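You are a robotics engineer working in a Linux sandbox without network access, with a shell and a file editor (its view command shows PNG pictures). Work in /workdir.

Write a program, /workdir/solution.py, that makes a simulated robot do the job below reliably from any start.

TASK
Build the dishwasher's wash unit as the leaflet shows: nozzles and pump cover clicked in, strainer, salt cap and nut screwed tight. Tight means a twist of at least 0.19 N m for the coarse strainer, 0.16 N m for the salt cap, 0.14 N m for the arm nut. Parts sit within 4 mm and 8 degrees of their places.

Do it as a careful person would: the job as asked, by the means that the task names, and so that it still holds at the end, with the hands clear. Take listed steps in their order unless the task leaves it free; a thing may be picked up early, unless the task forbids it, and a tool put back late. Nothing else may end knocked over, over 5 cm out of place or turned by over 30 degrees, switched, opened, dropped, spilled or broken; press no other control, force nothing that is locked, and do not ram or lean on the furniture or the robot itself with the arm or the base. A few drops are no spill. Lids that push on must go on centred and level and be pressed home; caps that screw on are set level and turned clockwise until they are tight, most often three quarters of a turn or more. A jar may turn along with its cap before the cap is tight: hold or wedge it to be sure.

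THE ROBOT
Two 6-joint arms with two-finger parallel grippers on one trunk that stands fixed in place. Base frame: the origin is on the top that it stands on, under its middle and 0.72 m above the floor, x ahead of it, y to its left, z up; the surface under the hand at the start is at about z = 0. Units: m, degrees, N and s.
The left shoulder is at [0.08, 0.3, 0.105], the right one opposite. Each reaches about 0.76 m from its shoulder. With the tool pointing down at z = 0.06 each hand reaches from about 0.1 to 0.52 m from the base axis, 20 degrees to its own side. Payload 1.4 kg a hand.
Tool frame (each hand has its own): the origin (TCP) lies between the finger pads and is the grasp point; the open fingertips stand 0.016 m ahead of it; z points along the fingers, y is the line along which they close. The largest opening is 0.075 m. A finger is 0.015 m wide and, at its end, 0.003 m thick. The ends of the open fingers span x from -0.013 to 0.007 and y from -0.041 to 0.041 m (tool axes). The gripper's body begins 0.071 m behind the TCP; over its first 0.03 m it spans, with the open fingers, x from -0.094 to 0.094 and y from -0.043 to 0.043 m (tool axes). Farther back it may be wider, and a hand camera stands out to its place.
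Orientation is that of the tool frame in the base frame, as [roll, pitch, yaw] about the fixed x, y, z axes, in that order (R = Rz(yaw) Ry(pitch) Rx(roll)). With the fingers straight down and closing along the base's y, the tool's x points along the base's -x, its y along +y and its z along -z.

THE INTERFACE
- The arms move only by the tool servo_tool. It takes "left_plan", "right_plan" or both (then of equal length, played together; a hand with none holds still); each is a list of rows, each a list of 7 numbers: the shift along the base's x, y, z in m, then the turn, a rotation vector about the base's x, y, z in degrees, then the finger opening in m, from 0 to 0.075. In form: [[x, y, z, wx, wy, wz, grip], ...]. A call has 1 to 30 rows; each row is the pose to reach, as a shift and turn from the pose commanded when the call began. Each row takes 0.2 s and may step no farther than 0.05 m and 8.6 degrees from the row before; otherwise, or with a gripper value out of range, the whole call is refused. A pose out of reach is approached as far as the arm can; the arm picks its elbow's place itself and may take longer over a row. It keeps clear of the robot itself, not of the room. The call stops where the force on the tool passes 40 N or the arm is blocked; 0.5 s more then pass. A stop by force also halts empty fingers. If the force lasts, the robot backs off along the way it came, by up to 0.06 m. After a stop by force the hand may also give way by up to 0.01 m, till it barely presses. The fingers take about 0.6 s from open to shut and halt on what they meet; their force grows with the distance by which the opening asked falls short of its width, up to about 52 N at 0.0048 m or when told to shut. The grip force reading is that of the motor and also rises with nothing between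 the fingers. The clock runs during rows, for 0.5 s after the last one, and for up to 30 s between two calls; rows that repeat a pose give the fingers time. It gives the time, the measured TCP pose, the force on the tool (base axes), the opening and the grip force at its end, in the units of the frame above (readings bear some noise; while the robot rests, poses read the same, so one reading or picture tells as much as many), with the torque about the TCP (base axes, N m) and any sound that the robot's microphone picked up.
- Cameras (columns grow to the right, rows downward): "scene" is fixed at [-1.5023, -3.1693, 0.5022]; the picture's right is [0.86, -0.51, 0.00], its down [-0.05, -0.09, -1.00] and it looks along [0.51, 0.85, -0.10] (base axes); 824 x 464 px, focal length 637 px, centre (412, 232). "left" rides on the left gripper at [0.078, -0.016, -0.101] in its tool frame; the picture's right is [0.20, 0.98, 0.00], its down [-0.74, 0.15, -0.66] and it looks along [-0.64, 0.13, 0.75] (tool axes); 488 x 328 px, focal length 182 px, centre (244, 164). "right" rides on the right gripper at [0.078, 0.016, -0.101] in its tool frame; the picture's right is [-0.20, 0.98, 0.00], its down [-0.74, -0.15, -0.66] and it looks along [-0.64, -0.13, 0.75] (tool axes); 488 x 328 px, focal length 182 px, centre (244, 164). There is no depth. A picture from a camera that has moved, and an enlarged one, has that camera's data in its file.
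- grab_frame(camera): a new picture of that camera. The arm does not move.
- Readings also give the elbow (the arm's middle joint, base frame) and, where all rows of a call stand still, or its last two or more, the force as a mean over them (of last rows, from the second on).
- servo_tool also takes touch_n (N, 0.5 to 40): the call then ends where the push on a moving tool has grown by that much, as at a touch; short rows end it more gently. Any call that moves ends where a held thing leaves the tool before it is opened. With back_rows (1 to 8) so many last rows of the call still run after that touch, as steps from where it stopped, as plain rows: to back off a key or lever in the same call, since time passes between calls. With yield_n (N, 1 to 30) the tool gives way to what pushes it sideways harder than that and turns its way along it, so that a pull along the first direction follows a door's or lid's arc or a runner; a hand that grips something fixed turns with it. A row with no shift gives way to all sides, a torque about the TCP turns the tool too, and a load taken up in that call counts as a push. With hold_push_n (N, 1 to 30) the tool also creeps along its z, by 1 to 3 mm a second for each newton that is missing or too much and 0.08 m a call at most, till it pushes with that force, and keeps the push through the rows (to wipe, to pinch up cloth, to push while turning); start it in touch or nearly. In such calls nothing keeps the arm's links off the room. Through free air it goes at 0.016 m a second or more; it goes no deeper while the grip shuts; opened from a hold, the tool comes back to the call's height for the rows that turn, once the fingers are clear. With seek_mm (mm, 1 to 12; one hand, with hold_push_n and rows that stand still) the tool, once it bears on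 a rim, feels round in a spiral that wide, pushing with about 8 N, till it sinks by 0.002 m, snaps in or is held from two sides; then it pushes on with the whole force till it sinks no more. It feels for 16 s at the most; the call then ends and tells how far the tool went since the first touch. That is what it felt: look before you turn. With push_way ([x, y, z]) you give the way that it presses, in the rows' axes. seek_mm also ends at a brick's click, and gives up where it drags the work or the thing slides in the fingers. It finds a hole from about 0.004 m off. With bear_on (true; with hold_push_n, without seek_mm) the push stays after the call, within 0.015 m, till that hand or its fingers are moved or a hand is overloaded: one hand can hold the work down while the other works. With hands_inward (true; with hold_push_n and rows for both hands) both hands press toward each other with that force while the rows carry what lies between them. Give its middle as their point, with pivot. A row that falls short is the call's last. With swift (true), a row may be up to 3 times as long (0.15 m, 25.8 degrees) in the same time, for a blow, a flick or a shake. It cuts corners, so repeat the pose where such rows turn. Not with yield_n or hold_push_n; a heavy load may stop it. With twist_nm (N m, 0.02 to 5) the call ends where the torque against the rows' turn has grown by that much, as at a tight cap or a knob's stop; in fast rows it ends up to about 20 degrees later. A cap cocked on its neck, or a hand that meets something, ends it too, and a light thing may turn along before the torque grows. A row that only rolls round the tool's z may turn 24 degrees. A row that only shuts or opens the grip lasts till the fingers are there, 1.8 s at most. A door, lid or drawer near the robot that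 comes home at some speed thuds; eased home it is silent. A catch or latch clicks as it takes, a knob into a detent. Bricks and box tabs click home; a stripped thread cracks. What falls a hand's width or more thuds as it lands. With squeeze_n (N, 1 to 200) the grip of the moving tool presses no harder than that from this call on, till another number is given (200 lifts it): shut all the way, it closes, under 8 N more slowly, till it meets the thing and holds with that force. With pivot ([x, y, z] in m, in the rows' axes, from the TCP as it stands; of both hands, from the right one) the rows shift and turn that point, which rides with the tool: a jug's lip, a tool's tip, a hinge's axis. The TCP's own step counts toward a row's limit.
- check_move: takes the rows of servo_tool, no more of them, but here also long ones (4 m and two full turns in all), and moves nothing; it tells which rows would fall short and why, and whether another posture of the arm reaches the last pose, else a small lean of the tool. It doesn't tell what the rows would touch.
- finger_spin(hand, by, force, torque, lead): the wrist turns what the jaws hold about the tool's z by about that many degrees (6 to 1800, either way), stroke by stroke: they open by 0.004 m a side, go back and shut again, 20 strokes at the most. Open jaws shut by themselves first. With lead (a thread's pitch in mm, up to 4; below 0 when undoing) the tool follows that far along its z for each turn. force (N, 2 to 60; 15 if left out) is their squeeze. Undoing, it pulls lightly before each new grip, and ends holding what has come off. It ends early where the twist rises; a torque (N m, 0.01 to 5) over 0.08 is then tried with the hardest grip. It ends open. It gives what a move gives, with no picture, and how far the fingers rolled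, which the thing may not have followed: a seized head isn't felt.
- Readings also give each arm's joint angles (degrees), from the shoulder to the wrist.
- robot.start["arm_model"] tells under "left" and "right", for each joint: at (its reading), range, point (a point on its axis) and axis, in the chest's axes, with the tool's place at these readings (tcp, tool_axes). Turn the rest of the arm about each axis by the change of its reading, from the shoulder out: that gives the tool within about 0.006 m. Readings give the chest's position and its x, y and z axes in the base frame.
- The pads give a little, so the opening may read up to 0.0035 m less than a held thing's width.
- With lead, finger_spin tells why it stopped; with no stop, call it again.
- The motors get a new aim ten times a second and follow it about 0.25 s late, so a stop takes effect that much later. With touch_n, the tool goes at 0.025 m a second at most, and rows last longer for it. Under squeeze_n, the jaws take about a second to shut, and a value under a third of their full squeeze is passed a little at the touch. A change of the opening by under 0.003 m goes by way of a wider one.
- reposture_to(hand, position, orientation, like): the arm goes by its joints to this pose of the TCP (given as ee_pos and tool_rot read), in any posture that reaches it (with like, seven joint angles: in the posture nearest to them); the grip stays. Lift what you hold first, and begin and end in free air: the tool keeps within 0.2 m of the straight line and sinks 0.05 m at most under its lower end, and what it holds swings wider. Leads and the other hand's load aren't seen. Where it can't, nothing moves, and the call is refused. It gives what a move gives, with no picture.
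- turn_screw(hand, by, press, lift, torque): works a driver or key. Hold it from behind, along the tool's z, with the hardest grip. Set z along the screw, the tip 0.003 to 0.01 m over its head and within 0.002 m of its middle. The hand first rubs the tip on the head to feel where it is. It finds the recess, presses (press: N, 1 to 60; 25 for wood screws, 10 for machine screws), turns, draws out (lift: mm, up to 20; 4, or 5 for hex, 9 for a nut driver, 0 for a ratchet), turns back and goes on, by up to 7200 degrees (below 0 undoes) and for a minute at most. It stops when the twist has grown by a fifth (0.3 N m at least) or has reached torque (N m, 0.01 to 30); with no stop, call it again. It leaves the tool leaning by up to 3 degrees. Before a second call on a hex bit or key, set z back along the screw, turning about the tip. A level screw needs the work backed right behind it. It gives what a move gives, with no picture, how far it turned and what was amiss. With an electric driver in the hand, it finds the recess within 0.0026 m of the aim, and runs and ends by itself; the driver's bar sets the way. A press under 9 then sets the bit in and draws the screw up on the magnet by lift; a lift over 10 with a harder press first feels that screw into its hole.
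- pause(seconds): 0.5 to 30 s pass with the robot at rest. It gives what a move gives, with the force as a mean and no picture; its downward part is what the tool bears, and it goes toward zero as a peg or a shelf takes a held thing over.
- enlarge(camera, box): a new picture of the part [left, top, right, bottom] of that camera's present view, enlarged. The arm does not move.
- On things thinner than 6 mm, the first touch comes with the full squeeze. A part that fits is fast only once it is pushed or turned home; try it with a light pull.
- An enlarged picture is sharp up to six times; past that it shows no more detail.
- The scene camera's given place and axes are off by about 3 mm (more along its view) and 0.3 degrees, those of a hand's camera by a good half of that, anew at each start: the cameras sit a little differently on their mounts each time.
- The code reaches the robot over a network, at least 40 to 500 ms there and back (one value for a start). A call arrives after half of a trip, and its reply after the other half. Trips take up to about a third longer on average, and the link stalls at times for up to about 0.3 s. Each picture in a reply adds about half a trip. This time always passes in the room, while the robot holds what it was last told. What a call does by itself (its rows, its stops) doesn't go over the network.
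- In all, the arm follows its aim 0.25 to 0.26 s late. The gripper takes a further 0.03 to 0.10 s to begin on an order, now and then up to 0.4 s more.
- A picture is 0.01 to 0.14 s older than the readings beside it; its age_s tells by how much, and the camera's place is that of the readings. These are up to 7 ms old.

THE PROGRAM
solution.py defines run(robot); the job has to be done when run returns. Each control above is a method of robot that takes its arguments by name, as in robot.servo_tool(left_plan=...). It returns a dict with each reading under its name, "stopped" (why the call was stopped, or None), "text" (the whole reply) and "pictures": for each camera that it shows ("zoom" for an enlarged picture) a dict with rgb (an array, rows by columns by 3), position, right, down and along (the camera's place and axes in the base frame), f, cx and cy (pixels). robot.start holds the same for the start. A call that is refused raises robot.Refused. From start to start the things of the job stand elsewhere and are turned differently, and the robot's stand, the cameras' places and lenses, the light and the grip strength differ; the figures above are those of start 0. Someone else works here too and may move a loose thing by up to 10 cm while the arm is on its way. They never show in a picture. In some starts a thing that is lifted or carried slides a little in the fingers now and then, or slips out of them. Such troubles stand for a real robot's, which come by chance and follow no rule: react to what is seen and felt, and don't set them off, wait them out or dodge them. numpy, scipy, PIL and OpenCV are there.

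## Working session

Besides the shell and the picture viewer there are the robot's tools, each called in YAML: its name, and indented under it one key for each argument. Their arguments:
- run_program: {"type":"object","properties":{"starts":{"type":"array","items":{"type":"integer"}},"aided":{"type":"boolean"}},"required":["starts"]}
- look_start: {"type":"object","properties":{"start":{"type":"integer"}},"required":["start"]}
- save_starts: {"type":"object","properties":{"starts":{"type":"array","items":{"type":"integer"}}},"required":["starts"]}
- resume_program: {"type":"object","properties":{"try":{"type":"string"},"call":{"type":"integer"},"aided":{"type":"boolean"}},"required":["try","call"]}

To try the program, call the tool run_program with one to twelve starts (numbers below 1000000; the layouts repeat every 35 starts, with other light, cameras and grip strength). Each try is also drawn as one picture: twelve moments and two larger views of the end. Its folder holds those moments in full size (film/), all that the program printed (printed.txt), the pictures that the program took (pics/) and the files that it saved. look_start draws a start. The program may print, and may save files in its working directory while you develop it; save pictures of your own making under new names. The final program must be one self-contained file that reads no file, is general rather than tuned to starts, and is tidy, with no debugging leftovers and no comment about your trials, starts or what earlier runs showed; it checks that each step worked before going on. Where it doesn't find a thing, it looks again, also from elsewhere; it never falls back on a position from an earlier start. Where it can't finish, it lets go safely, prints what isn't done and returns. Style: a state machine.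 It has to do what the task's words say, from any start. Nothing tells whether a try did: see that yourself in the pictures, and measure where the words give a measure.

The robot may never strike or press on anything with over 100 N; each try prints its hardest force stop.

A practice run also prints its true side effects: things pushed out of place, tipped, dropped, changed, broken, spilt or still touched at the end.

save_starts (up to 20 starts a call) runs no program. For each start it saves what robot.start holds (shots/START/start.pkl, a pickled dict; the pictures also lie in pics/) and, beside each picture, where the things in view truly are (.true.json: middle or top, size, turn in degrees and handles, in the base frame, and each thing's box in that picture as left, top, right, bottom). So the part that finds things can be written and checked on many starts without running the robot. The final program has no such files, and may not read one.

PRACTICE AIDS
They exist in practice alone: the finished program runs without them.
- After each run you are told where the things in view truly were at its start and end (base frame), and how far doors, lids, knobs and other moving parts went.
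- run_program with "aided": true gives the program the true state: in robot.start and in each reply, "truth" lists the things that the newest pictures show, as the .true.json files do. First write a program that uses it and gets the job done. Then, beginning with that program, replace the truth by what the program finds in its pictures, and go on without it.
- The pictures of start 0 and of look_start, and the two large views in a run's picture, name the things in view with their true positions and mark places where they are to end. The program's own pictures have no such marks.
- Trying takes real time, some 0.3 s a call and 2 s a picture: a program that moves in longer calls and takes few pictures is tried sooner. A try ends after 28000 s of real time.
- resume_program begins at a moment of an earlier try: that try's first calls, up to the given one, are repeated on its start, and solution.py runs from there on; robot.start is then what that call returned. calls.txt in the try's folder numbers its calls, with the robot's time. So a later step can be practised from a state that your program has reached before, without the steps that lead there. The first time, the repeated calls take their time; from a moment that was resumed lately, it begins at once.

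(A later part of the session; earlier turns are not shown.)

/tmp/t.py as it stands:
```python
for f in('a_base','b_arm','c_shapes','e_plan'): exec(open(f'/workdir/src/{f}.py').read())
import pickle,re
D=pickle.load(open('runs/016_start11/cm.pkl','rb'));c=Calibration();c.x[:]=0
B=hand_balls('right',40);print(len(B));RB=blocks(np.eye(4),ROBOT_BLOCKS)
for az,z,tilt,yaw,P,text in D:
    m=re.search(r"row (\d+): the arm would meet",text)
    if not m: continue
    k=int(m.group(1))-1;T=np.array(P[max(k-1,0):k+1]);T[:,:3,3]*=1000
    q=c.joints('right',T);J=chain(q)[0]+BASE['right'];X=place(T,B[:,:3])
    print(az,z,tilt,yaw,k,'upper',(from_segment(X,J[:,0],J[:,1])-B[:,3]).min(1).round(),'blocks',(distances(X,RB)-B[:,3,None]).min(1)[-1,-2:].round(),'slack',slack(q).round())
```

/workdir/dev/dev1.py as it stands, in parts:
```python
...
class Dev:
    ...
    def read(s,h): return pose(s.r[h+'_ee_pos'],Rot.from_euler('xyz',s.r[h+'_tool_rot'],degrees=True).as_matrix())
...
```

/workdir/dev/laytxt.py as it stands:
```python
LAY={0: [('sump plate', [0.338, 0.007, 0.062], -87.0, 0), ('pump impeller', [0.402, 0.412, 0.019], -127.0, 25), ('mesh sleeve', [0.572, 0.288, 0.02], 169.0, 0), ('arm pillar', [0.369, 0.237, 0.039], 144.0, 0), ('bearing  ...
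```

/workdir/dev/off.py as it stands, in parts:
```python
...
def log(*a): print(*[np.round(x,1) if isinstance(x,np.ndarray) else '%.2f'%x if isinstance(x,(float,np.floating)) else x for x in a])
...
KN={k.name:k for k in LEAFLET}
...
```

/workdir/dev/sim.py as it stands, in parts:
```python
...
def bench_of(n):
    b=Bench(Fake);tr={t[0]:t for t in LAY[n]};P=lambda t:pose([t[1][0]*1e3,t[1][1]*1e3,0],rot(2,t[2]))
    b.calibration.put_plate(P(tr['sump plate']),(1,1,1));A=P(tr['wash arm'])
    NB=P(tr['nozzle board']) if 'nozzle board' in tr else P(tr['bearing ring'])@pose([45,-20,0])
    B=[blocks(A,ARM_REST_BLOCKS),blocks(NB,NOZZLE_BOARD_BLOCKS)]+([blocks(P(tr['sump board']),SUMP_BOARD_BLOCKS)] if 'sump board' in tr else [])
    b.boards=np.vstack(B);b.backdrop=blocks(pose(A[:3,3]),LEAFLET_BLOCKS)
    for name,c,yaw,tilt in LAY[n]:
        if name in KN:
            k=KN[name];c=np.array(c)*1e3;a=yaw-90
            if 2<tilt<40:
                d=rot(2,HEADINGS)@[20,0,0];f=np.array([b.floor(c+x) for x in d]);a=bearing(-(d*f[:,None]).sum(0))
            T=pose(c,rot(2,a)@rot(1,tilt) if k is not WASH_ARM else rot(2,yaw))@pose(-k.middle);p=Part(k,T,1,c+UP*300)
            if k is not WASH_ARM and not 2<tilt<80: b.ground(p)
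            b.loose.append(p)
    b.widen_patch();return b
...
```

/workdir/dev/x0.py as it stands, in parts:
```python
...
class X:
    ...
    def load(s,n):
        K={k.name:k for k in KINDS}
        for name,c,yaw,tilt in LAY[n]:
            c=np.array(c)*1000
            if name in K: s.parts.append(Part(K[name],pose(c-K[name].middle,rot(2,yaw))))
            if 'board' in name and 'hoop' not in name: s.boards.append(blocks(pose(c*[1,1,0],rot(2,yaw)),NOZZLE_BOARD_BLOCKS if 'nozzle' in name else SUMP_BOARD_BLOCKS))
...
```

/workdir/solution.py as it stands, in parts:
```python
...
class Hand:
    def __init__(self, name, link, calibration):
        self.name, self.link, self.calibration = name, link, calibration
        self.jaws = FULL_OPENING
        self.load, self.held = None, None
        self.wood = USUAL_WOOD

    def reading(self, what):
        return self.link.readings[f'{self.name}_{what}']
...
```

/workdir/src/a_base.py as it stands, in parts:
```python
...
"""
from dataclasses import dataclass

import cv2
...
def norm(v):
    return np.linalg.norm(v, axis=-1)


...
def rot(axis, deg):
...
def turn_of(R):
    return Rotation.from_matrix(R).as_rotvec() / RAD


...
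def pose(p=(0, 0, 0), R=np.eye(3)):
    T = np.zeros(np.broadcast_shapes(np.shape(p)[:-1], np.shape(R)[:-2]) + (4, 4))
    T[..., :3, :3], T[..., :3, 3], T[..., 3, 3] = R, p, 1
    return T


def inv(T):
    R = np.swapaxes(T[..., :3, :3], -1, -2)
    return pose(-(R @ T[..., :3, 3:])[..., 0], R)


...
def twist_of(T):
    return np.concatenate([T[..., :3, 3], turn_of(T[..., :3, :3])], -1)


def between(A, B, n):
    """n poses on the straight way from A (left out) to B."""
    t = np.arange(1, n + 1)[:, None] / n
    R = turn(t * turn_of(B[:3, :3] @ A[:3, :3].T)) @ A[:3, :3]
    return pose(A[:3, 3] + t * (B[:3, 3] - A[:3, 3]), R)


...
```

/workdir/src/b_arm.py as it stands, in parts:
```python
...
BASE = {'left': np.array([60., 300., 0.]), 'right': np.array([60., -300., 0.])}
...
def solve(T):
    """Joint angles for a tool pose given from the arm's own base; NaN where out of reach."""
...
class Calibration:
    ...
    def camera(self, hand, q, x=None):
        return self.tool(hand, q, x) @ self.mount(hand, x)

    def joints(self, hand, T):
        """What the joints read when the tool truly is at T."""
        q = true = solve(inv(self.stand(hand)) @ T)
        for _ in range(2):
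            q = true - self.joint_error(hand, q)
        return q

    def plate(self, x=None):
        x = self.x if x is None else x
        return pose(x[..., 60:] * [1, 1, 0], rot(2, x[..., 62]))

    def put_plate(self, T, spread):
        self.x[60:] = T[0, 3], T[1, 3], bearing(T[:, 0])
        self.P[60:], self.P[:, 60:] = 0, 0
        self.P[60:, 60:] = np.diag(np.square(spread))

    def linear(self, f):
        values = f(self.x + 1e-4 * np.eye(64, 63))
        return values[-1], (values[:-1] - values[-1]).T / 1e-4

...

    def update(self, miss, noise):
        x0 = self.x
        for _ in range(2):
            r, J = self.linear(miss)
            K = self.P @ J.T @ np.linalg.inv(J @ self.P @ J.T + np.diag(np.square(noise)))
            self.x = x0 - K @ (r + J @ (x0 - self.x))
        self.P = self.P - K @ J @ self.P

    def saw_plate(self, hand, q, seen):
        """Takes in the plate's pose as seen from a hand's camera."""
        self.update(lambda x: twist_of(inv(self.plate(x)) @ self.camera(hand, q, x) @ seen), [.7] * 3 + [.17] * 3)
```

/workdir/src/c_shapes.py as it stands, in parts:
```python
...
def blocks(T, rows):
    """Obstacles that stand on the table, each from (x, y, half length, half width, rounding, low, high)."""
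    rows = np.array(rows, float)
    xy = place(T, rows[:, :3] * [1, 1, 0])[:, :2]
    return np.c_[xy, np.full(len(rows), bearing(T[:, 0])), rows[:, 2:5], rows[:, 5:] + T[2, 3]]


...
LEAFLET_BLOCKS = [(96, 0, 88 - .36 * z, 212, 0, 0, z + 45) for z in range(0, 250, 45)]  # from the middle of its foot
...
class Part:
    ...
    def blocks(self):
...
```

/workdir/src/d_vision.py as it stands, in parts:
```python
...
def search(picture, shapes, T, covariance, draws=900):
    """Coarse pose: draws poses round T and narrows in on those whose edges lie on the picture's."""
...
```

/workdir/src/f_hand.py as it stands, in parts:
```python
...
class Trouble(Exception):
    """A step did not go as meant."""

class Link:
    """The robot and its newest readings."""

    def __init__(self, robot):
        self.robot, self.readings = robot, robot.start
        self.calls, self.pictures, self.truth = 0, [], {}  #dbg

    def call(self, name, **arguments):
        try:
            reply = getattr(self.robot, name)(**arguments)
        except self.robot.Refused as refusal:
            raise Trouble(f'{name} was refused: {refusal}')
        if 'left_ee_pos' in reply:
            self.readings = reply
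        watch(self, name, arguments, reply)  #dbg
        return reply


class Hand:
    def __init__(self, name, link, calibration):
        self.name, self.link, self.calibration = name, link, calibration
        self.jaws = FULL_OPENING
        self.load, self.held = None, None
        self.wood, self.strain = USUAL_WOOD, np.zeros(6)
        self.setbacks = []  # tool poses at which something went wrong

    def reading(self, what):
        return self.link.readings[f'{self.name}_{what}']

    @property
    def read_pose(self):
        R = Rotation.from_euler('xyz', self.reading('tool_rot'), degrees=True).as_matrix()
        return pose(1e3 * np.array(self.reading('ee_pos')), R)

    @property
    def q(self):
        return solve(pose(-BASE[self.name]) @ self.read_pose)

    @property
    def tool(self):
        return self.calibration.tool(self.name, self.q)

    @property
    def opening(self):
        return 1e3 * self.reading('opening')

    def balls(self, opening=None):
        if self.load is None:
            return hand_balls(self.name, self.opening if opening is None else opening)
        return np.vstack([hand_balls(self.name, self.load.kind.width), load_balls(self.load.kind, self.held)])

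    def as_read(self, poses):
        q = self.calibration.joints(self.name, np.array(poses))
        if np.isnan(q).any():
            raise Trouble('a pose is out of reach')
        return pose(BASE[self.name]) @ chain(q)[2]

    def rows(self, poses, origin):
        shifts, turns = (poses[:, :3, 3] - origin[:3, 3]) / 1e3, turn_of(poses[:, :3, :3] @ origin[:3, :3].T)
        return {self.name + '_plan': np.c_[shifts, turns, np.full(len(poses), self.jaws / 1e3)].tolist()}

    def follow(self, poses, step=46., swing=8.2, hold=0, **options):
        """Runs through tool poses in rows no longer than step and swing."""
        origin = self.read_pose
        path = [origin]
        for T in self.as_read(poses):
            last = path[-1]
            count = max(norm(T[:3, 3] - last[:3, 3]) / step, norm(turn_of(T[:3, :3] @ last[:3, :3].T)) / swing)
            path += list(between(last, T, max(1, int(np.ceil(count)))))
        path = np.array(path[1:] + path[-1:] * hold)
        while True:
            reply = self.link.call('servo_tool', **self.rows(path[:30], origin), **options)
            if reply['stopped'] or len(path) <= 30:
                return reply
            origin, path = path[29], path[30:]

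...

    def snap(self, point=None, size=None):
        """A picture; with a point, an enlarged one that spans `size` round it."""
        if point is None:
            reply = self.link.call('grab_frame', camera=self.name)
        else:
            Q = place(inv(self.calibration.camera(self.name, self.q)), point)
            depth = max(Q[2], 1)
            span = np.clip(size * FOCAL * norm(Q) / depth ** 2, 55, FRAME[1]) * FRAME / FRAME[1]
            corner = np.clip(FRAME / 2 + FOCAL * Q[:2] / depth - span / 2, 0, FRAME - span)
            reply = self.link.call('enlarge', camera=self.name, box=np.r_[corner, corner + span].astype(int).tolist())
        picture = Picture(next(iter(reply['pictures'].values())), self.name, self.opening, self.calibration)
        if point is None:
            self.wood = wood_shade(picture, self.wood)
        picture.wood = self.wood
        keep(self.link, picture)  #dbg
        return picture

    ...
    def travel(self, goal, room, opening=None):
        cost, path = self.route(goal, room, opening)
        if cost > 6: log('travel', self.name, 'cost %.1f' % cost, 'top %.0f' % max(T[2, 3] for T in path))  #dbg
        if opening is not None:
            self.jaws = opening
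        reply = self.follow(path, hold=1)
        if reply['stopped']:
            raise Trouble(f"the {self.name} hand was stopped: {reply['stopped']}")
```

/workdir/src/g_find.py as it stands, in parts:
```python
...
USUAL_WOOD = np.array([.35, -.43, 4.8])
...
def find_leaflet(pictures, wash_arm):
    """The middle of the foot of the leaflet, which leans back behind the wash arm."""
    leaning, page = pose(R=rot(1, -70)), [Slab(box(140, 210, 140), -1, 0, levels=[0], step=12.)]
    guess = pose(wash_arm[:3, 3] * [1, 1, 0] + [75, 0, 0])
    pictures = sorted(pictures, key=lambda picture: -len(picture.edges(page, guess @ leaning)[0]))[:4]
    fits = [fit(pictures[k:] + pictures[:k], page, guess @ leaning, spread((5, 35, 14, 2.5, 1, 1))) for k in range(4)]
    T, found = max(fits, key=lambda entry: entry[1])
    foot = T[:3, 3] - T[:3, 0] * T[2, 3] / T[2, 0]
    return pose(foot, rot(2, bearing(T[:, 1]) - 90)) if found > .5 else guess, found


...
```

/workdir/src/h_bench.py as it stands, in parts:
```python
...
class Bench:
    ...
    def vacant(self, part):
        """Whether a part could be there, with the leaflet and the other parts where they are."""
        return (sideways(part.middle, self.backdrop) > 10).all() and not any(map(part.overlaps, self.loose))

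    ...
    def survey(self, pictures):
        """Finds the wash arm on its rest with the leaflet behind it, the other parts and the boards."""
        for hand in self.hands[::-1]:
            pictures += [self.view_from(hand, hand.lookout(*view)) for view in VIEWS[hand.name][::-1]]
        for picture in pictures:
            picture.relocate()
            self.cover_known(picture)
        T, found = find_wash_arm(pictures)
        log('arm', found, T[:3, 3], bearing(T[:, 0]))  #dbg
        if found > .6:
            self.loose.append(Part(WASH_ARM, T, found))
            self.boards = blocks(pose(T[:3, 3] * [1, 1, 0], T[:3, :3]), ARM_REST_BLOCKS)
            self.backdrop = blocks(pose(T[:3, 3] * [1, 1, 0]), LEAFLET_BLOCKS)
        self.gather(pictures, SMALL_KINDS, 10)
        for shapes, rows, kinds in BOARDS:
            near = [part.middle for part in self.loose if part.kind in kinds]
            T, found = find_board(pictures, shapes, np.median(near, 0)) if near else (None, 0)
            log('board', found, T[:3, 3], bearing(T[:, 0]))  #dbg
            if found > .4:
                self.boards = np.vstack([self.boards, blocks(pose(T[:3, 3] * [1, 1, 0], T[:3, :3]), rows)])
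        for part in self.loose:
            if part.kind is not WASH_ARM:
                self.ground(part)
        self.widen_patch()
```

```bash
cd /workdir && cat dev/x0.py dev/x1.py; cat dev/pl.py; head -c 600 dev/laytxt.py
```

```text
SEAT_XY=lambda k:np.array([*k.seat,0.])
class X:
    def __init__(s,robot):
        s.link=Link(robot);_L[0]=s.link;s.cal=Calibration();s.H={h:Hand(h,s.link,s.cal) for h in HANDS};s.parts=[];s.boards=[]
    def load(s,n):
        K={k.name:k for k in KINDS}
        for name,c,yaw,tilt in LAY[n]:
            c=np.array(c)*1000
            if name in K: s.parts.append(Part(K[name],pose(c-K[name].middle,rot(2,yaw))))
            if 'board' in name and 'hoop' not in name: s.boards.append(blocks(pose(c*[1,1,0],rot(2,yaw)),NOZZLE_BOARD_BLOCKS if 'nozzle' in name else SUMP_BOARD_BLOCKS))
    def dump(s,tag):
        log('STATE',tag,s.link.calls);pickle.dump((s.cal.x,s.cal.P,s.link.calls,[(p.kind.name,p.pose,p.seated) for p in s.parts],s.boards,{h:(H.jaws,H.load and s.parts.index(H.load),H.held) for h,H in s.H.items()},getattr(s,'foot',0)),open('state_%s.pkl'%tag,'wb'))
    def restore(s,path):
        import glob;K={k.name:k for k in KINDS}
        s.cal.x,s.cal.P,s.link.calls,P,s.boards,H,s.foot=pickle.load(open(glob.glob('/workdir/runs/'+path)[0],'rb'));s.parts=[Part(K[n],T,z) for n,T,z in P]
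        for h,(j,l,held) in H.items(): s.H[h].jaws=j;s.H[h].load=None if l is None else s.parts[l];s.H[h].held=held
    def part(s,kind): return [p for p in s.parts if p.kind is kind and not p.seated][0]
    def room(s,h,skip=None):
        O=[blocks(np.eye(4),ROBOT_BLOCKS),blocks(s.cal.plate(),PLATE_BLOCKS),*s.boards]
        patch=[place(pose([*r[:2],0],rot(2,r[2])),[(*c,0) for c in box(r[3]+r[5],r[4]+r[5])])[:,:2] for r in np.vstack(O+[p.blocks() for p in s.parts])]
        O+=[p.blocks() for p in s.parts if p is not skip and p is not h.load]
        return Room(s.cal,np.vstack(O),np.vstack(patch))
    def park(s,h): h.travel(polar(h.name,0,230,200,12),s.room(h))
    def tables(s,h,p,target,leans=LEANS[abs(LEANS)<=45]):
        k=p.kind;room=s.room(h,p);G=grasp(k,leans[:,None],HEADINGS);B=hand_balls(h.name,min(75,k.width+14))
        P=levelled(p.pose)@G if k is not WASH_ARM else p.pose@G
        a=room.cost(h.name,P,B)+room.cost(h.name,pose(UP*30)@P,B)
        if k in(WASH_ARM,): a=a+UNFIT*(abs(wrap(HEADINGS,180))>1)
        b=room.cost(h.name,pose(target+UP*k.home)@G,B)+room.cost(h.name,pose(target+UP*(k.mouth+12))@G,B)
        return G,P,a,b,leans
    def pick(s,h,p,target,lean=None,squeeze=25):
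        k=p.kind;G,P,a,b,leans=s.tables(h,p,target);tot=a.min(1)+b.min(1)+((leans-8)/30)**2;i=tot.argmin() if lean is None else abs(leans-lean).argmin()
        h.jaws=min(75,k.width+14)
        for j in np.argsort(a[i])[:10]:
            if h.allowed([P[i,j],pose(UP*30)@P[i,j]]): break
        log('plan',k.name,h.name,'lean',leans[i],'head',HEADINGS[j],a[i,j],b[i].min());T=P[i,j];g=inv(p.pose)@T
        h.travel(pose(UP*30)@T,s.room(h),h.jaws)
        pic=h.snap(p.middle,max(k.height,2*k.radius)*1.3+14 if k is not WASH_ARM else 200)
        O,q=fit([pic],k.shapes,p.pose,spread((3,3,1.5,1,1,3),k.middle));log('pick fit',q,twist_of(inv(p.pose)@O),s.true(k,p.middle));p.pose=O
        if q<.3:
            for az in(0,50,-40):
                c=s.link.calls;h.travel(polar(h.name,az+(1 if h.name=='right' else -1)*bearing(p.middle-BASE[h.name]),max(170,min(300,norm((p.middle-BASE[h.name])[:2])-40)),175,4),s.room(h));h.snap();t=s.true(k,p.middle)
                if t and t[3]>c: log('moved to',t);p.pose=pose(np.array(t[0])-k.middle,rot(2,t[1]));return s.pick(h,p,target,lean,squeeze)
            raise Trouble('gone')
        T=O@g;h.jaws=min(75,k.width+14);h.follow([pose(UP*12)@T],hold=2);h.follow([T],step=8);h.settle(T,1,1);h.set_jaws(0,squeeze_n=squeeze);show(h,'shut')
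        h.load,h.held=p,inv(h.tool)@O;h.shift(UP*25,step=13)
    def true(s,k,near):
        c=s.link.truth.get(k.name)
        if not c: return None
        t=min(c,key=lambda t:norm(np.array(t['centre'])*1000-near));return (np.array(t['centre'])*1000).round().tolist(),t['yaw'],t['tilt'],t['call']
    def inhand(s,h):
        k=h.load.kind;pic=h.snap(place(h.tool@h.held,k.middle),max(k.height,2*k.radius)*1.3+8 if k is not WASH_ARM else 200);c=UP*k.grip_at
        O,q=fit([pic],k.shapes,pic.tool@h.held,spread((1.5,1.5,1.5,3,3,2),c));H=inv(pic.tool)@O
        log('held',q,'move',place(H,c)-place(h.held,c),turn_of(H[:3,:3]@h.held[:3,:3].T),'at',place(H,c));h.held=H
    def holding(s,h,foot,head):
        """tool poses with the held part upright"""
        R=h.held[:3,:3].T;R=rot(2,head-bearing(-R[:,0]))@R;return pose(foot-R@h.held[:3,3],R)
    def hover(s,h,target,head=None):
        k=h.load.kind;room=s.room(h);B=hand_balls(h.name,min(75,k.width+12))
        if head is None:
            c=room.cost(h.name,s.holding(h,target+UP*k.home,HEADINGS),B)+room.cost(h.name,s.holding(h,target+UP*(k.mouth+12),HEADINGS),B if k is not WASH_ARM else h.balls());head=HEADINGS[c.argmin()];log('head',head,c.min(),'ok',HEADINGS[c<c.min()+2])
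        s.head=head;h.travel(s.holding(h,target+UP*(k.mouth+12),head),room);s.inhand(h)
        pics=[h.snap(target+UP*k.mouth,90),h.snap()];P=s.cal.plate()
        for pic in pics: pic.cover(pieces(k.shapes,pic.tool@h.held)+[x for p in s.parts if p.seated and (k.seat or p.kind is not WASH_ARM) for x in pieces(p.kind.shapes,p.pose)])
        if k.seat:
            c=np.array([*k.seat,k.mouth]);T,q=fit(pics,PLATE,P,spread((2,2,2,.4,.4,.5),c),False,(8,6,4,3,2,2));s.foot=place(T,c)-UP*k.mouth
        else:
            A=[p for p in s.parts if p.kind is WASH_ARM][0];c=place(inv(A.pose),target+UP*k.mouth);T,q=fit(pics,WASH_ARM.shapes,A.pose,spread((2,2,2,.6,.6,1),c));s.foot=place(T,c)-UP*k.mouth
        log('seat',q,s.foot-target)
    def at(s,h,z,dh=0): return s.holding(h,s.foot+UP*z,s.head+dh)
    def where(s,h,tag=''):
        O=h.tool@h.held;show(h,'%s foot %s tilt %s head %.1f'%(tag,(O[:3,3]-s.foot).round(1),(O[:2,2]/RAD).round(1),bearing(-(swing(O[:3,2],UP)@h.tool[:3,0]))))
    def descend(s,h,extra=2,step=4):
        k=h.load.kind;h.follow([s.at(h,k.mouth+5)]);h.settle(s.at(h,k.mouth+2.5));s.where(h,'near')
        h.follow([s.at(h,max(k.mouth-6,k.home))],step=3,hold=1);s.where(h,'in')
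        if (h.tool@h.held)[2,3]-s.foot[2]>k.mouth-2:
            h.follow([h.tool],hold=3,hold_push_n=8,seek_mm=4,push_way=[0,0,-1]);s.where(h,'sought')
        h.follow([s.at(h,k.home-extra)],step=step,hold=2);s.where(h,'down')
    def release(s,h):
        p=h.load;k=p.kind;p.pose=pose(s.foot+UP*k.home,rot(2,bearing((h.tool@h.held)[:,0])));p.seated=True;h.set_jaws(k.width+12,hold=2);h.load=None
        h.follow([h.raised(h.tool,h.tool[2,3]+35)],step=15);h.snap(p.middle,90);log('true',s.true(k,p.middle),'want',p.middle,'plate',s.true(Kind('sump plate',*[0]*9),p.middle))
    def target(s,k): return place(s.cal.plate(),SEAT_XY(k))
    def put(s,hn,k,**kw):
        h=s.H[hn];s.pick(h,s.part(k),s.target(k),**kw);s.inhand(h);s.hover(h,s.target(k));s.descend(h);s.release(h)
    def screw(s,h,stop=.3,until=None,first=True):
        k=h.load.kind;z=lambda:(h.tool@h.held)[2,3]-s.foot[2];room=s.room(h);tot=0;n=h.name
        A=s.head+np.arange(-200,201,5.);c=room.cost(n,s.holding(h,s.foot+UP*k.home,A),hand_balls(n,min(75,k.width+10)))+room.cost(n,s.holding(h,s.foot+UP*k.home,A),hand_balls(n,k.width));ok=c<max(3,c[40]+1);i=j=40
        while i>0 and ok[i-1]: i-=1
        while j<80 and ok[j+1]: j+=1
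        lo,hi=A[i],min(A[j],A[i]+150);head=s.head;log('range',lo,A[j],c[40])
        while tot<900:
            z0=z();a=np.arange(head-6,lo,-6.)
            if len(a):
                r=h.follow([s.holding(h,s.foot+UP*(z0-2-(head-b)/360*4),b) for b in a],hold=2,twist_nm=stop);now=bearing(-(swing((h.tool@h.held)[:3,2],UP)@h.tool[:3,0]));tot+=wrap(head-now);s.where(h,'stroke %.0f'%tot)
                if r['stopped']: s.head=now;return
            z0=z();h.set_jaws(k.width+10,hold=1);h.follow([s.holding(h,s.foot+UP*(z0+.5),b) for b in np.r_[np.arange(lo,hi,8.),hi]]);head=hi;h.settle(s.holding(h,s.foot+UP*z0,head),1,2);h.set_jaws(0);s.where(h,'regrip')
    def more(s,h,steps,d=4):
        z0=(h.tool@h.held)[2,3]-s.foot[2];T=h.tool
        for i in range(steps):
            h.follow([about(s.foot,rot(2,-d))@h.tool],hold=2);s.where(h,'more')
    def press(s,h,steps,d=4):
        T0=h.tool;n=h.name;rec=[];cmd=np.zeros(6)
        for i in range(steps):
            T=T0.copy();T[2,3]=h.tool[2,3]-d;q0=h.q;cmd+=s.cal.joints(n,T)-q0;r=h.follow([T],hold=2);s.where(h,'press');rec.append((cmd.copy(),h.q,r[n+'_mean force'],r[n+'_ft_torque']))
            if 'heard' in r['text'] or r['stopped']: break
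        pickle.dump(rec,open('press%d.pkl'%s.link.calls,'wb'))
        h.follow([pose(UP*(T0[2,3]-h.tool[2,3]))@h.tool@inv(h.tool)@s.cal.tool(n,h.q-cmd+(rec[-1][1]-rec[0][1]))],hold=1);s.where(h,'eased')
def run(robot):
  d=X(robot)
  try:
    d.restore('030_start11/state_nut.pkl');h=d.H['right'];n='right';k=NUT;p=[p for p in d.parts if p.kind is NUT][0];h.snap(p.middle,60)
    tr=lambda:log(d.true(k,d.foot+UP*130),d.true(WASH_ARM,d.foot+UP*100));G=lambda z,a,lean=8:pose(d.foot+UP*z)@grasp(k,lean,a)
    lo,hi=-25,115;h.travel(G(140,hi),d.room(h),48);tot=0
    for i in range(8):
        z=d.true(k,d.foot+UP*130)[0][2]-9.5
        h.follow([G(z,hi)],step=10);h.settle(G(z,hi),1,2);h.set_jaws(0);show(h,'grip')
        r=h.follow([G(z-1,b) for b in np.arange(hi-8,lo,-8.)],hold=2,twist_nm=.25);now=bearing(-h.tool[:3,0]);tot+=wrap(hi-now);show(h,'stroke %.0f'%tot);tr()
        if r['stopped']:
            for j in range(5): h.follow([about(d.foot,rot(2,-4))@h.tool],hold=2);show(h,'more');tr()
            h.follow([about(d.foot,rot(2,5))@h.tool]);show(h);h.set_jaws(48,hold=2);break
        h.set_jaws(48,hold=1);h.follow([G(z+.5,b) for b in np.r_[np.arange(lo,hi,8.),hi]])
    h.shift(UP*35);h.snap(p.middle,60);tr();d.dump('nut')
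    A=[p for p in d.parts if p.kind is WASH_ARM][0];x=100*min((1,-1),key=lambda s:norm(place(A.pose,[100*s,0,0])-BASE[n]));T=min([A.pose@pose([x,0,3])@grasp(WASH_ARM,10,a) for a in(0,180)],key=lambda T:d.room(h,A).cost(n,T,hand_balls(n,60)))
    h.travel(pose(UP*30)@T,d.room(h),60);h.follow([T],step=10);h.set_jaws(0,squeeze_n=15);show(h,'arm');T=h.tool
    for a in(10,20,37): h.follow([about(d.foot,rot(2,a))@T],step=10,swing=3,hold=2);show(h,'turned');tr()
    h.set_jaws(60,hold=2);h.shift(UP*30);h.snap();tr();d.link.call('pause',seconds=10);tr()
  finally: save(d.link)
import sys
for f in('vis0','laytxt','arm0'): exec(open(f'/workdir/dev/{f}.py').read())
for n,c,y,t in LAY[int(sys.argv[1])]:
    c=np.array(c);print('%-18s'%n,c,y,t,' '.join('%s r%.2f az%.0f'%(h[0],np.hypot(*(c-AXIS[h])[:2]),np.degrees(np.arctan2(*(c-AXIS[h])[1::-1]))) for h in HANDS))
LAY={0: [('sump plate', [0.338, 0.007, 0.062], -87.0, 0), ('pump impeller', [0.402, 0.412, 0.019], -127.0, 25), ('mesh sleeve', [0.572, 0.288, 0.02], 169.0, 0), ('arm pillar', [0.369, 0.237, 0.039], 144.0, 0), ('bearing ring', [0.383, -0.307, 0.02], -91.0, 0), ('wash arm', [0.501, -0.012, 0.019], -85.0, 0), ('thrust washer', [0.382, -0.397, 0.018], -91.0, 0), ('pump cover', [0.343, 0.328, 0.025], 146.0, 0), ('salt cap', [0.476, 0.361, 0.019], 24.0, 0), ('arm nut', [0.524, -0.405, 0.011], 95.0, 0), ('spray nozzle', [0.362, -0.25, 0.011], 36.0, 0), ('spray nozzle', [0.356, -0.197, 0.011], 151.0,
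```

View /workdir/start0/pics/000_scene.png

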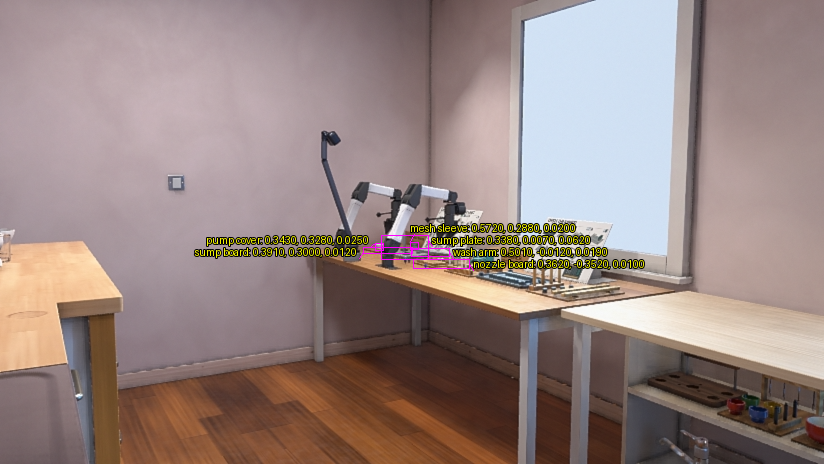

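```bash
cd /workdir && ls runs | tail -8 && ls runs/033_start1 && cat dev/t.py && python - <<'E'
exec(open('dev/laytxt.py').read())
print(sorted({t[0] for n in LAY for t in LAY[n]}))
E
tail -30 runs/030_start11/printed.txt | cut -c1-200; du -sh runs; df -h . | tail -1
```

```text
030_start11
031_start11
032_start1
032_start16
032_start2
033_start1
033_start14
033_start32
calls.txt
film
film.png
pics
pics.pkl
printed.txt
solution.py
state_0.pkl
exec(open('dev/off.py').read());import time
cv2.setNumThreads(1)
for n in eval(sys.argv[1]):
    cal=oldcal(n);ps=old(n,cal);tr={t[0]:t for t in LAY[n]};o=[]
    t=tr['wash arm'];A=pose([t[1][0]*1e3,t[1][1]*1e3,12],rot(2,t[2]))
    for p in ps: p.cover(pieces(PLATE,cal.plate())+pieces(WASH_ARM.shapes,A)+prisms(blocks(np.eye(4),ROBOT_FEET)))
    t0=time.time();T,q=find_leaflet(ps,A);L=tr.get('wash unit leaflet');print(n,'%.2f'%q,(T[:2,3]-A[:2,3]).round(),bearing(T[:,0]).round(1),'true',L and ((np.array(L[1][:2])*1e3-A[:2,3]-[96,0]).round(),L[2]+90),'%.1f'%(time.time()-t0))
['arm nut', 'arm pillar', 'arm rest', 'bearing ring', 'check valve', 'coarse strainer', 'cutlery holder', 'drive nozzle', 'holder divider', 'hoop board', 'low hoop', 'mesh sleeve', 'nozzle board', 'pump cover', 'pump impeller', 'salt cap', 'spray nozzle', 'sump board', 'sump plate', 'tall hoop', 'thrust washer', 'wash arm', 'wash unit leaflet']
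343|562 ([280.0, -40.0, 129.0], 125.0, 0, 343) ([280.0, -40.0, 99.0], -128.0, 0, 343)
347|571 grip [277.4 -43.4 137.4] F [-0.3 -0.4  0.4] T [0.11, -0.04, 0.02] o 32.6 60.40
348|577 stroke 824 [277.9 -38.5 136.6] F [-0.6 -0.5  1.3] T [0.21, -0.28, -0.02] o 32.6 60.10
348|577 ([280.0, -40.0, 129.0], -12.0, 0, 348) ([280.0, -40.0, 99.0], -128.0, 0, 348)
352|586 grip [277.7 -42.7 137.1] F [-0.3 -0.3  0.7] T [0.0, -0.15, -0.01] o 32.7 59.70
353|592 stroke 961 [278.2 -39.1 136.3] F [-0.9 -0.1  0.7] T [0.1, -0.35, 0.04] o 32.7 60.30
353|592 ([280.0, -40.0, 128.0], -149.0, 0, 353) ([280.0, -40.0, 99.0], -128.0, 0, 353)
357|600 grip [277.5 -43.  134.2] F [-0.4 -0.4  0.5] T [0.22, -0.45, 0.07] o 32.3 60.00
358|606 stroke 1099 [277.7 -39.  133.5] F [-0.9 -0.2  0.1] T [0.15, -0.17, 0.0] o 32.3 60.20
358|606 ([280.0, -40.0, 127.0], 74.0, 0, 358) ([280.0, -40.0, 99.0], -128.0, 0, 358)
362|615 grip [277.6 -42.5 135.2] F [ 0.2 -0.1  0.4] T [0.02, 0.02, 0.01] o 32.7 60.00
363|621 stroke 1236 [278.3 -39.1 134.2] F [-0.5  0.4  1.2] T [0.03, -0.18, 0.04] o 32.7 59.40
363|621 ([280.0, -40.0, 126.0], -63.0, 0, 363) ([280.0, -40.0, 99.0], -128.0, 0, 363)
367|630 grip [277.5 -42.2 133.5] F [-0.  -0.2  0.4] T [0.02, -0.02, 0.02] o 32.9 60.00
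368|636 stroke 1374 [278.  -39.4 132.8] F [0.7 1.4 1.3] T [-0.31, 0.09, 0.02] o 32.9 59.70
368|636 ([280.0, -40.0, 126.0], 159.0, 0, 368) ([280.0, -40.0, 99.0], -128.0, 0, 368)
372|644 grip [277.6 -42.9 132.7] F [0.7 0.1 0.1] T [0.02, 0.07, -0.02] o 32.7 60.10
373|650 stroke 1511 [277.5 -39.  132.3] F [-0.8 -0.7  0.4] T [0.17, -0.07, 0.05] o 32.6 59.50
373|650 ([280.0, -40.0, 125.0], 21.0, 0, 373) ([280.0, -40.0, 99.0], -128.0, 0, 373)
377|658 grip [277.5 -42.1 132.5] F [0.4 0.4 0.4] T [0.0, 0.01, -0.02] o 32.4 60.50
378|664 stroke 1649 [278.  -39.1 131.8] F [-0.7  0.2  1.1] T [0.1, -0.36, 0.03] o 32.4 59.70
378|664 ([280.0, -40.0, 124.0], -116.0, 0, 378) ([280.0, -40.0, 99.0], -128.0, 0, 378)
382|672 grip [277.7 -43.  130.2] F [0.3 0.2 0.2] T [-0.02, -0.09, -0.01] o 32.5 59.80
383|678 stroke 1786 [277.5 -38.6 129.9] F [-1.  -1.2 -0.1] T [0.31, -0.42, 0.02] o 32.5 59.80
383|678 ([280.0, -40.0, 123.0], 108.0, 0, 383) ([280.0, -40.0, 99.0], -128.0, 0, 383)
387|687 grip [277.  -43.4 130.5] F [-0.3 -0.3  0.4] T [0.07, -0.01, 0.0] o 32.5 60.20
388|693 stroke 1923 [277.4 -38.2 130.2] F [-1.1  0.1  1. ] T [0.02, -0.2, -0.02] o 32.5 59.90
388|693 ([280.0, -40.0, 123.0], -29.0, 0, 388) ([280.0, -40.0, 99.0], -128.0, 0, 388)
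392|700 ([280.0, -40.0, 123.0], -29.0, 0, 392) ([280.0, -40.0, 99.0], -128.0, 0, 392)
392|700 STATE nut 392
1.1G	runs
/dev/vda        252G  3.2G   78G   4% /
```

```bash
cd /workdir && python - <<'E'
import re
s=open('src/h_bench.py').read()
s=s.replace("self.backdrop = blocks(pose(T[:3, 3] * [1, 1, 0]), LEAFLET_BLOCKS)","self.backdrop = blocks(find_leaflet(pictures, T), LEAFLET_BLOCKS)\n            log('leaflet', self.backdrop[0, :3] - [*T[:2, 3], 0])  #dbg")
open('src/h_bench.py','w').write(s)
s=open('src/g_find.py').read()
s=s.replace("if found > .5 else guess, found","if found > .5 else guess")
open('src/g_find.py','w').write(s)
s=open('dev/sim.py').read()
s=s.replace("b.backdrop=blocks(pose(A[:3,3]),LEAFLET_BLOCKS)","L=tr.get('wash unit leaflet');b.backdrop=blocks(P(L)@pose(R=rot(2,90))@pose([-96,0,0]) if L else pose(A[:3,3]+[70,0,0]),LEAFLET_BLOCKS)")
open('dev/sim.py','w').write(s)
exec(open('dev/off.py').read())
for n in LAY:
    tr={t[0]:t for t in LAY[n]};L=tr.get('wash unit leaflet');A=tr['wash arm']
    if L:
        foot=L[1][0]*1e3-96
        ps=[t for t in LAY[n] if t[0] in KN and t[0]!='wash arm' and abs(t[1][1]-L[1][1])<.225]
        print(n,round(foot-A[1][0]*1e3),L[2],round(foot-max(t[1][0]*1e3 for t in ps)) if ps else None,end=' | ')
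E
export OMP_NUM_THREADS=1 OPENBLAS_NUM_THREADS=1
nohup python dev/sim.py "range(0,35,2)" > /tmp/sim0.txt 2>&1 &
nohup python dev/sim.py "range(1,35,2)" > /tmp/sim1.txt 2>&1 &
```

```text
1 104 -91.0 67 | 5 61 -94.0 200 | 9 75 -90.0 45 | 13 91 -87.0 50 | 15 68 -91.0 168 | 18 82 -86.0 154 | 20 65 -92.0 131 | 30 82 -94.0 171 | 33 69 -92.0 180 | 34 87 -92.0 8 | 
```

```bash
cd /workdir && sed -i 's/self.backdrop) > 10).all()/self.backdrop) > 0).all()/' src/h_bench.py; grep -h -E "near|in foot|down foot|press|eased|heard" runs/031_start11/printed.txt | cut -c1-170 | head -40; grep -l -E "heard" runs/0[12]*/printed.txt; cat /tmp/sim0.txt /tmp/sim1.txt
```

```text
runs/021_start11/printed.txt
runs/024_start11/printed.txt
runs/029_start11/printed.txt
 0  41s 
 2  44s 
 1  74s sp R+105:23 R-50:9
```

```bash
cd /workdir; grep -n "backdrop) >" src/h_bench.py; ls runs/031_start11; head -c 1500 runs/031_start11/printed.txt; echo ----; grep -h -E "near|in foot|down foot|press|eased|heard" runs/029_start11/printed.txt | cut -c1-170 | head -40; echo; grep -h -B6 -A3 heard runs/021_start11/printed.txt | cut -c1-170; cat /tmp/sim0.txt /tmp/sim1.txt; pgrep -fa sim.py
```

```text
155:        return (sideways(part.middle, self.backdrop) > 0).all() and not any(map(part.overlaps, self.loose))
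calls.txt
film
film.png
pics
pics.pkl
printed.txt
solution.py
state_nut.pkl
393|700 travel right cost 2.0 top 164
397|707 grip [279.  -42.  131.5] F [-0.7 -0.7  0.1] T [-0.01, 0.01, 0.04] o 32.7 60.60
398|711 stroke 136 [277.8 -40.  130.7] F [-0.2 -0.7  0.8] T [0.28, -0.11, -0.01] o 32.7 60.00
398|711 ([280.0, -40.0, 122.0], -167.0, 0, 398) ([280.0, -40.0, 99.0], -128.0, 0, 398)
402|720 grip [278.6 -42.7 129.6] F [ 0.2 -0.2 -0.1] T [0.0, 0.04, 0.02] o 32.9 59.40
403|724  # servo_tool stopped in row 13 (right hand): the torque grew by the amount asked; the commanded pose is now the measured one 
403|724 stroke 221 [276.6 -42.  129. ] F [ 0.  -0.7  0.7] T [-0.01, -0.04, 0.04] o 32.9 60.00
403|724 ([280.0, -40.0, 121.0], 107.0, 0, 403) ([280.0, -40.0, 99.0], -128.0, 0, 403)
404|726 more [276.9 -42.2 129. ] F [1.2 0.6 0.7] T [-0.13, 0.04, 0.56] o 32.9 60.30
404|726 ([280.0, -40.0, 121.0], 107.0, 0, 404) ([280.0, -40.0, 99.0], -128.0, 0, 404)
405|727 more [276.9 -42.3 129. ] F [ 2.3 -0.   0.9] T [0.12, 0.2, 0.95] o 33.0 59.90
405|727 ([280.0, -40.0, 121.0], 107.0, 0, 405) ([280.0, -40.0, 99.0], -128.0, 0, 405)
406|729 more [277.3 -41.4 129. ] F [2.1 0.4 1.3] T [0.1, 0.18, 0.81] o 32.9 59.40
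406|729 ([280.0, -40.0, 121.0], 107.0, 0, 406) ([280.0, -40.0, 99.0], -128.0, 0, 406)
407|730 more [277.5 -41.1 128.9] F [ 1.1 -0.9  0.2] T [0.08, 0.12, 0.77] o 32.6 58.90
407|730 ([280.0, -40.0, 121.0], 107.0, 0, 407) ([280.0, -40.0, 99.0], -128.0, 0, 407)
408|732 more [278.6 -41.  128.8] F [ 1.8 -0.8  0.3] T [0.13, 0.15, 0.86] o 32.5 59.20
408|732 ([280.0, -40.0, 121----
314|485 near foot [ -0.2  -0.2 123.5] tilt [-0.   0.1] head -67.2 [280.4 -43.7 140.9] F [ 0.1  0.2 -1.6] T [0.05, 0.02, 0.01] o 32.6 59.80
315|486 in foot [ -0.5   0.2 123.2] tilt [-0.  -0.2] head -67.7 [280.1 -43.4 140.7] F [ 1.4 -0.7  3.6] T [-0.26, 0.3, 0.02] o 32.6 59.50
317|505 down foot [ -0.    0.6 121.8] tilt [ 0.1 -1.6] head -67.2 [280.6 -43.4 139.1] F [-0.2 -6.8 11.4] T [0.17, 0.25, -0.07] o 32.6 60.10
528|857 near foot [  0.3  -0.2 109. ] tilt [-0.3 -0. ] head 37.4 [298.6 -84.9 135.9] F [2.7 1.1 1.2] T [0.01, 0.0, 0.01] o 13.2 59.80
529|859 in foot [  1.    0.1 102.7] tilt [0.1 0. ] head 37.4 [299.4 -84.6 129.7] F [0.1 1.1 0.4] T [-0.02, -0.01, 0.03] o 13.2 59.70
530|860 down foot [  0.8   0.2 101.1] tilt [-0.1 -0.2] head 37.5 [299.1 -84.6 128. ] F [0.9 0.7 3.6] T [-0.03, 0.02, -0.01] o 13.2 60.20
531|862 press foot [  0.8   0.4 100.1] tilt [-0.6 -0.6] head 37.5 [298.9 -84.6 127. ] F [1.1 0.9 4.6] T [-0.06, 0.01, -0.02] o 13.2 60.00
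532|863 press foot [ 0.7  0.5 99.7] tilt [-0.7 -0.7] head 37.5 [298.8 -84.5 126.6] F [ 0.1 -0.7  5.3] T [-0.06, 0.01, 0.01] o 13.2 59.80
533|865 press foot [ 0.9  0.5 98.4] tilt [-0.5 -0.5] head 37.6 [299.  -84.4 125.3] F [-0.8 -0.8  6.5] T [-0.01, 0.01, 0.0] o 13.2 60.00
534|866 press foot [ 1.6  0.6 97.4] tilt [-0.5 -0.4] head 37.6 [299.8 -84.4 124.3] F [-0.2 -0.7  8.2] T [-0.06, -0.02, 0.01] o 13.2 60.70
535|868  # servo_tool  heard: snap
535|868 press foot [ 1.3  1.  94.7] tilt [-0.2 -0.3] head 37.5 [299.6 -83.9 121.6] F [-0.6 -1.   8.5] T [0.01, -0.01, 0.05] o 13.2 60.20
536|869 eased foot [ 0.4  0.6 97.9] tilt [-0.  -0.3] head 37.6 [298.8 -84.2 124.8] F [-1.2 -0.5 -1.2] T [-0.05, -0.01, 0.02] o 13.2 60.00
553|890 near foot [  0.4   0.3 109.6] tilt [-0.2  0. ] head 30.3 [ 344.6 -189.6  137.3] F [0.7 0.5 0.1] T [0.03, -0.01, -0.03] o 13.4 59.90
554|892 in foot [ -0.3  -0.5 101.5] tilt [-0.3 -0.3] head 29.9 [ 343.9 -190.5  129.2] F [ 0.2 -0.7  0.8] T [0.0, 0.03, 0.0] o 13.4 59.90
555|893 down foot [ -0.6   0.1 100.7] tilt [-0.3 -0.1] head 30.0 [ 343.6 -189.8  128.4] F [-0.   0.1  0.1] T [0.01, 0.01, 0.01] o 13.4 60.40
556|894 press foot [ 0.1 -0.  98. ] tilt [-0.3 -0.2] head 29.9 [ 344.2 -190.   125.7] F [0.3 0.2 1.5] T [0.01, 0.0, 0.04] o 13.4 59.90
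557|896 press foot [ 0.   0.6 95.9] tilt [-0.3 -0.2] head 30.0 [ 344.1 -189.4  123.6] F [0.3 0.  2.2] T [0.02, 0.02, 0.0] o 13.4 59.90
558|898 press foot [ 0.8  0.5 93.7] tilt [-0.6 -0.3] head 29.9 [ 344.7 -189.5  121.3] F [0.5 0.4 4.5] T [0.0, 0.03, 0.0] o 13.4 59.90
559|899 press foot [ 1.5  0.8 92.3] tilt [-1.  -0.6] head 29.9 [ 345.2 -189.3  119.9] F [-0.2  0.2  5.4] T [0.01, 0.05, 0.0] o 13.4 59.50
560|900 press foot [ 1.5  1.5 90.7] tilt [-1.2 -0.5] head 29.9 [ 345.2 -188.6  118.3] F [0.7 0.5 6.3] T [0.0, -0.01, 0.0] o 13.4 59.60
561|902 press foot [ 2.   1.1 89.5] tilt [-0.8 -0.3] head 30.3 [ 345.9 -188.9  117.2] F [-0.3  0.2  7. ] T [0.01, 0.02, -0.02] o 13.4 60.20
562|903 press foot [ 1.8  0.9 87.4] tilt [-0.9 -0.4] head 30.3 [ 345.6 -189.1  115.1] F [1.  0.7 8.1] T [0.02, -0.02, -0.04] o 13.4 60.40
563|905  # servo_tool  heard: snap
563|905 press foot [ 1.7  1.1 83.2] tilt [-0.9 -0.4] head 29.9 [ 345.5 -189.   110.9] F [1.4 0.5 8.6] T [0.01, 0.0, -0.05] o 13.2 60.00
564|906 eased foot [  0.9   0.5 101.6] tilt [-0.3 -0.3] head 29.9 [ 345.  -189.6  129.3] F [2.2 0.7 0.1] T [-0.02, 0.0, 0.03] o 13.2 60.10

197|310 travel left cost 35.7 top 138
199|316 held 0.78 move [-0.   0.1  0.1] [ 0.2 -0.1 -0. ] at [-1.8  0.1  5.4]
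201|316 seat 0.90 [-1.8  0.4 -0.6]
202|319 near foot [-0.6  0.4 36.2] tilt [ 0.1 -0. ] head -37.6 [324.2  35.9  62.4] F [ 0.5 -1.5 -0.2] T [0.04, 0.04, -0.02] o 52.7 34.90
203|321 down foot [ 0.2 -0.7 25.1] tilt [-0.2  0.3] head -37.2 [324.8  34.9  51.3] F [-0.1  0.1  0.5] T [0.0, 0.04, -0.02] o 52.7 35.10
204|323 press foot [ 0.3 -0.6 22.6] tilt [-0.2  0.4] head -37.2 [324.9  35.   48.8] F [ 0.6 -0.9  2.6] T [0.05, 0.05, -0.03] o 52.7 34.70
205|324  # servo_tool  heard: snap
205|324 press foot [ 0.2 -0.7 22.3] tilt [-0.3  0.4] head -37.2 [324.8  35.   48.4] F [ 1.  -1.8  2.8] T [0.38, 0.15, 0.07] o 52.7 35.10
206|326 press foot [ 0.6 -0.8 21.8] tilt [-0.4  0.4] head -37.1 [325.1  34.9  47.9] F [ 0.1 -1.7  3.8] T [0.42, 0.16, 0.07] o 52.7 34.80
207|327 press foot [ 0.6 -1.  21.6] tilt [-0.6  0.5] head -37.1 [325.1  34.8  47.7] F [-0.  -1.5  6.2] T [0.47, 0.02, 0.09] o 52.7 34.10
 0  41s 
 2  44s 
 4  48s 
 6  76s pill L-55:12 | sp R+68:15 L-50:4
 8  50s 
10  54s 
12  53s 
14  61s sp turn+135(l0) R-20:1 | dr L+50:10 | align+45>0(r0)
 1  74s sp R+105:23 R-50:9
 3 135s sp R-105:14 R-45:4 | sp L-105:31 L+105:13 R-55:9 | dr turn+112(l0) R-20:1 | align+67>0(r1)
 5  42s 
 7  44s 
 9  41s 
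11  56s 
13  46s 
```

```bash
cd /workdir && python - <<'E'
def sub(f,a,b,n=1):
    s=open(f).read();assert s.count(a)>=1,(f,a);open(f,'w').write(s.replace(a,b) if n==0 else s.replace(a,b,n))
# --- hand
f='src/f_hand.py'
sub(f,'''class Link:
    """The robot and its newest readings."""

    def __init__(self, robot):
        self.robot, self.readings = robot, robot.start
''','''class Link:
    """The robot, its newest readings and the clicks it has heard."""

    def __init__(self, robot):
        self.robot, self.readings, self.clicks = robot, robot.start, 0
''')
sub(f,'''            self.readings = reply
''','''            self.readings = reply
        self.clicks += bool(re.search(r'heard:.*(snap|click)', reply['text']))
''')
sub('src/a_base.py','from dataclasses import dataclass\n','import re\nfrom dataclasses import dataclass\nfrom enum import Enum\n')
sub(f,'''        self.wood, self.strain = USUAL_WOOD, np.zeros(6)
''','''        self.wood = USUAL_WOOD
        self.strain = np.zeros(6)  # by how much the joints have fallen behind their orders
''')
sub(f,'''    def balls(self, opening=None):''','''    @property
    def push(self):
        """The upward force on the tool."""
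        return self.link.readings.get(f'{self.name}_mean force', self.reading('wrist_force'))[2]

    @property
    def carried(self):
        """The pose of what it holds."""
        return self.tool @ self.held

    def grips(self, kind):
        return self.jaws == 0 and -5 < self.opening - kind.width < 2.5

    def balls(self, opening=None):''')
sub(f,'''    def rows(self, poses, origin):
        shifts, turns = (poses[:, :3, 3] - origin[:3, 3]) / 1e3, turn_of(poses[:, :3, :3] @ origin[:3, :3].T)
        return {self.name + '_plan': np.c_[shifts, turns, np.full(len(poses), self.jaws / 1e3)].tolist()}
''','''    def rows(self, poses, origin, opening):
        shifts, turns = (poses[:, :3, 3] - origin[:3, 3]) / 1e3, turn_of(poses[:, :3, :3] @ origin[:3, :3].T)
        return {self.name + '_plan': np.c_[shifts, turns, np.full(len(poses), opening / 1e3)].tolist()}
''')
s=open(f).read();a=s.index('    def follow(self');b=s.index('    def snap(self')
s=s[:a]+'''    def follow(self, poses, step=46., hold=0, **options):
        """Runs through tool poses in rows no longer than step; whether a stop that was asked for ended it."""
        origin = self.read_pose
        path = [origin]
        for T in self.as_read(poses):
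            last = path[-1]
            count = max(norm(T[:3, 3] - last[:3, 3]) / step, norm(turn_of(T[:3, :3] @ last[:3, :3].T)) / 8.2)
            path += list(between(last, T, max(1, int(np.ceil(count)))))
        path, stopped = np.array(path[1:] + path[-1:] * hold), None
        while len(path) and not stopped:
            stopped = self.link.call('servo_tool', **self.rows(path[:30], origin, self.jaws), **options)['stopped']
            origin, path = path[:30][-1], path[30:]
        self.strain = np.zeros(6) if stopped else self.strain + solve(pose(-BASE[self.name]) @ origin) - self.q
        if self.load and self.opening < self.load.kind.width / 2 or stopped and 'amount asked' not in stopped:
            raise Trouble(f"the {self.name} hand was stopped: {stopped or 'it is empty'}")
        return bool(stopped)

    def settle(self, T, within=.7, tries=3):
        """Nudges the free tool till it stands at T."""
        for _ in range(tries):
            if norm((T - self.tool)[:2, 3]) > within or abs((T - self.tool)[2, 3]) > 2 * within:
                self.follow([T])
        self.strain = np.zeros(6)

    def relax(self, T):
        """Takes back the push that has built up since the tool was settled, and rests at T."""
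        self.follow([self.calibration.tool(self.name, self.calibration.joints(self.name, T) - self.strain)], hold=1)

    def shut(self, squeeze):
        self.jaws = 0
        self.follow([self.tool], squeeze_n=squeeze)

    def open(self, opening):
        self.jaws, self.load = opening, None
        self.follow([self.tool], hold=1)

    def first_allowed(self, choices, opening):
        """The index of the first list of poses that the robot would let the arm take."""
        for k, poses in enumerate(choices):
            reply = self.link.call('check_move', **self.rows(self.as_read(poses), self.read_pose, opening))
            if 'fall short' not in reply['text']:
                return k
            log('not allowed', reply['text'][:200])  #dbg
        return 0

'''+s[b:]
s=s.replace('''        reply = self.follow(path, hold=1)
        if reply['stopped']:
            raise Trouble(f"the {self.name} hand was stopped: {reply['stopped']}")
''','''        self.follow(path, hold=1)
        if norm((goal - self.tool)[:3, 3]) > 7: log('arrived off', (self.tool - goal)[:3, 3])  #dbg
''')
open(f,'w').write(s)
# --- calibration: a plate that has been moved
f='src/b_arm.py'
s=open(f).read();a=s.index('    def update(self')
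s=s[:a]+'''    def saw_plate(self, hand, q, seen):
        """Takes in the plate's pose as seen from a hand's camera; a plate that is far from its place has been moved."""
        def miss(x):
            return twist_of(inv(self.plate(x)) @ self.camera(hand, q, x) @ seen)

        noise = np.diag(np.square([.7] * 3 + [.17] * 3))
        r, J = self.linear(miss)
        if r @ np.linalg.solve(J @ self.P @ J.T + noise, r) > 70:
            log('plate moved', r)  #dbg
            self.put_plate(self.camera(hand, q) @ seen, (40, 40, 10))
        x0 = self.x
        for _ in range(2):
            r, J = self.linear(miss)
            K = self.P @ J.T @ np.linalg.inv(J @ self.P @ J.T + noise)
            self.x = x0 - K @ (r + J @ (x0 - self.x))
        self.P = self.P - K @ J @ self.P


'''
open(f,'w').write(s)
E
cat /tmp/sim0.txt /tmp/sim1.txt | awk 'NF>2' | sort -n; grep -h "check_move" -A0 runs/033_start1/calls.txt | head -2; head -5 runs/033_start1/calls.txt | cut -c1-250
```

```text
 1  74s sp R+105:23 R-50:9
 3 135s sp R-105:14 R-45:4 | sp L-105:31 L+105:13 R-55:9 | dr turn+112(l0) R-20:1 | align+67>0(r1)
 6  76s pill L-55:12 | sp R+68:15 L-50:4
14  61s sp turn+135(l0) R-20:1 | dr L+50:10 | align+45>0(r0)
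15  77s dr R+105:8 R-50:3 | align+22>0(l0)
16 112s sp R+82:15 L-50:5 | dr R+150:13 L-50:3
17  86s sp R+120:11 L-45:4 | dr turn+75(l0) R-15:2 | align-75>0(l0)
1 2.4 s servo_tool
2 5.3 s servo_tool
3 8.4 s servo_tool
4 8.6 s grab_frame
5 13.2 s servo_tool
```

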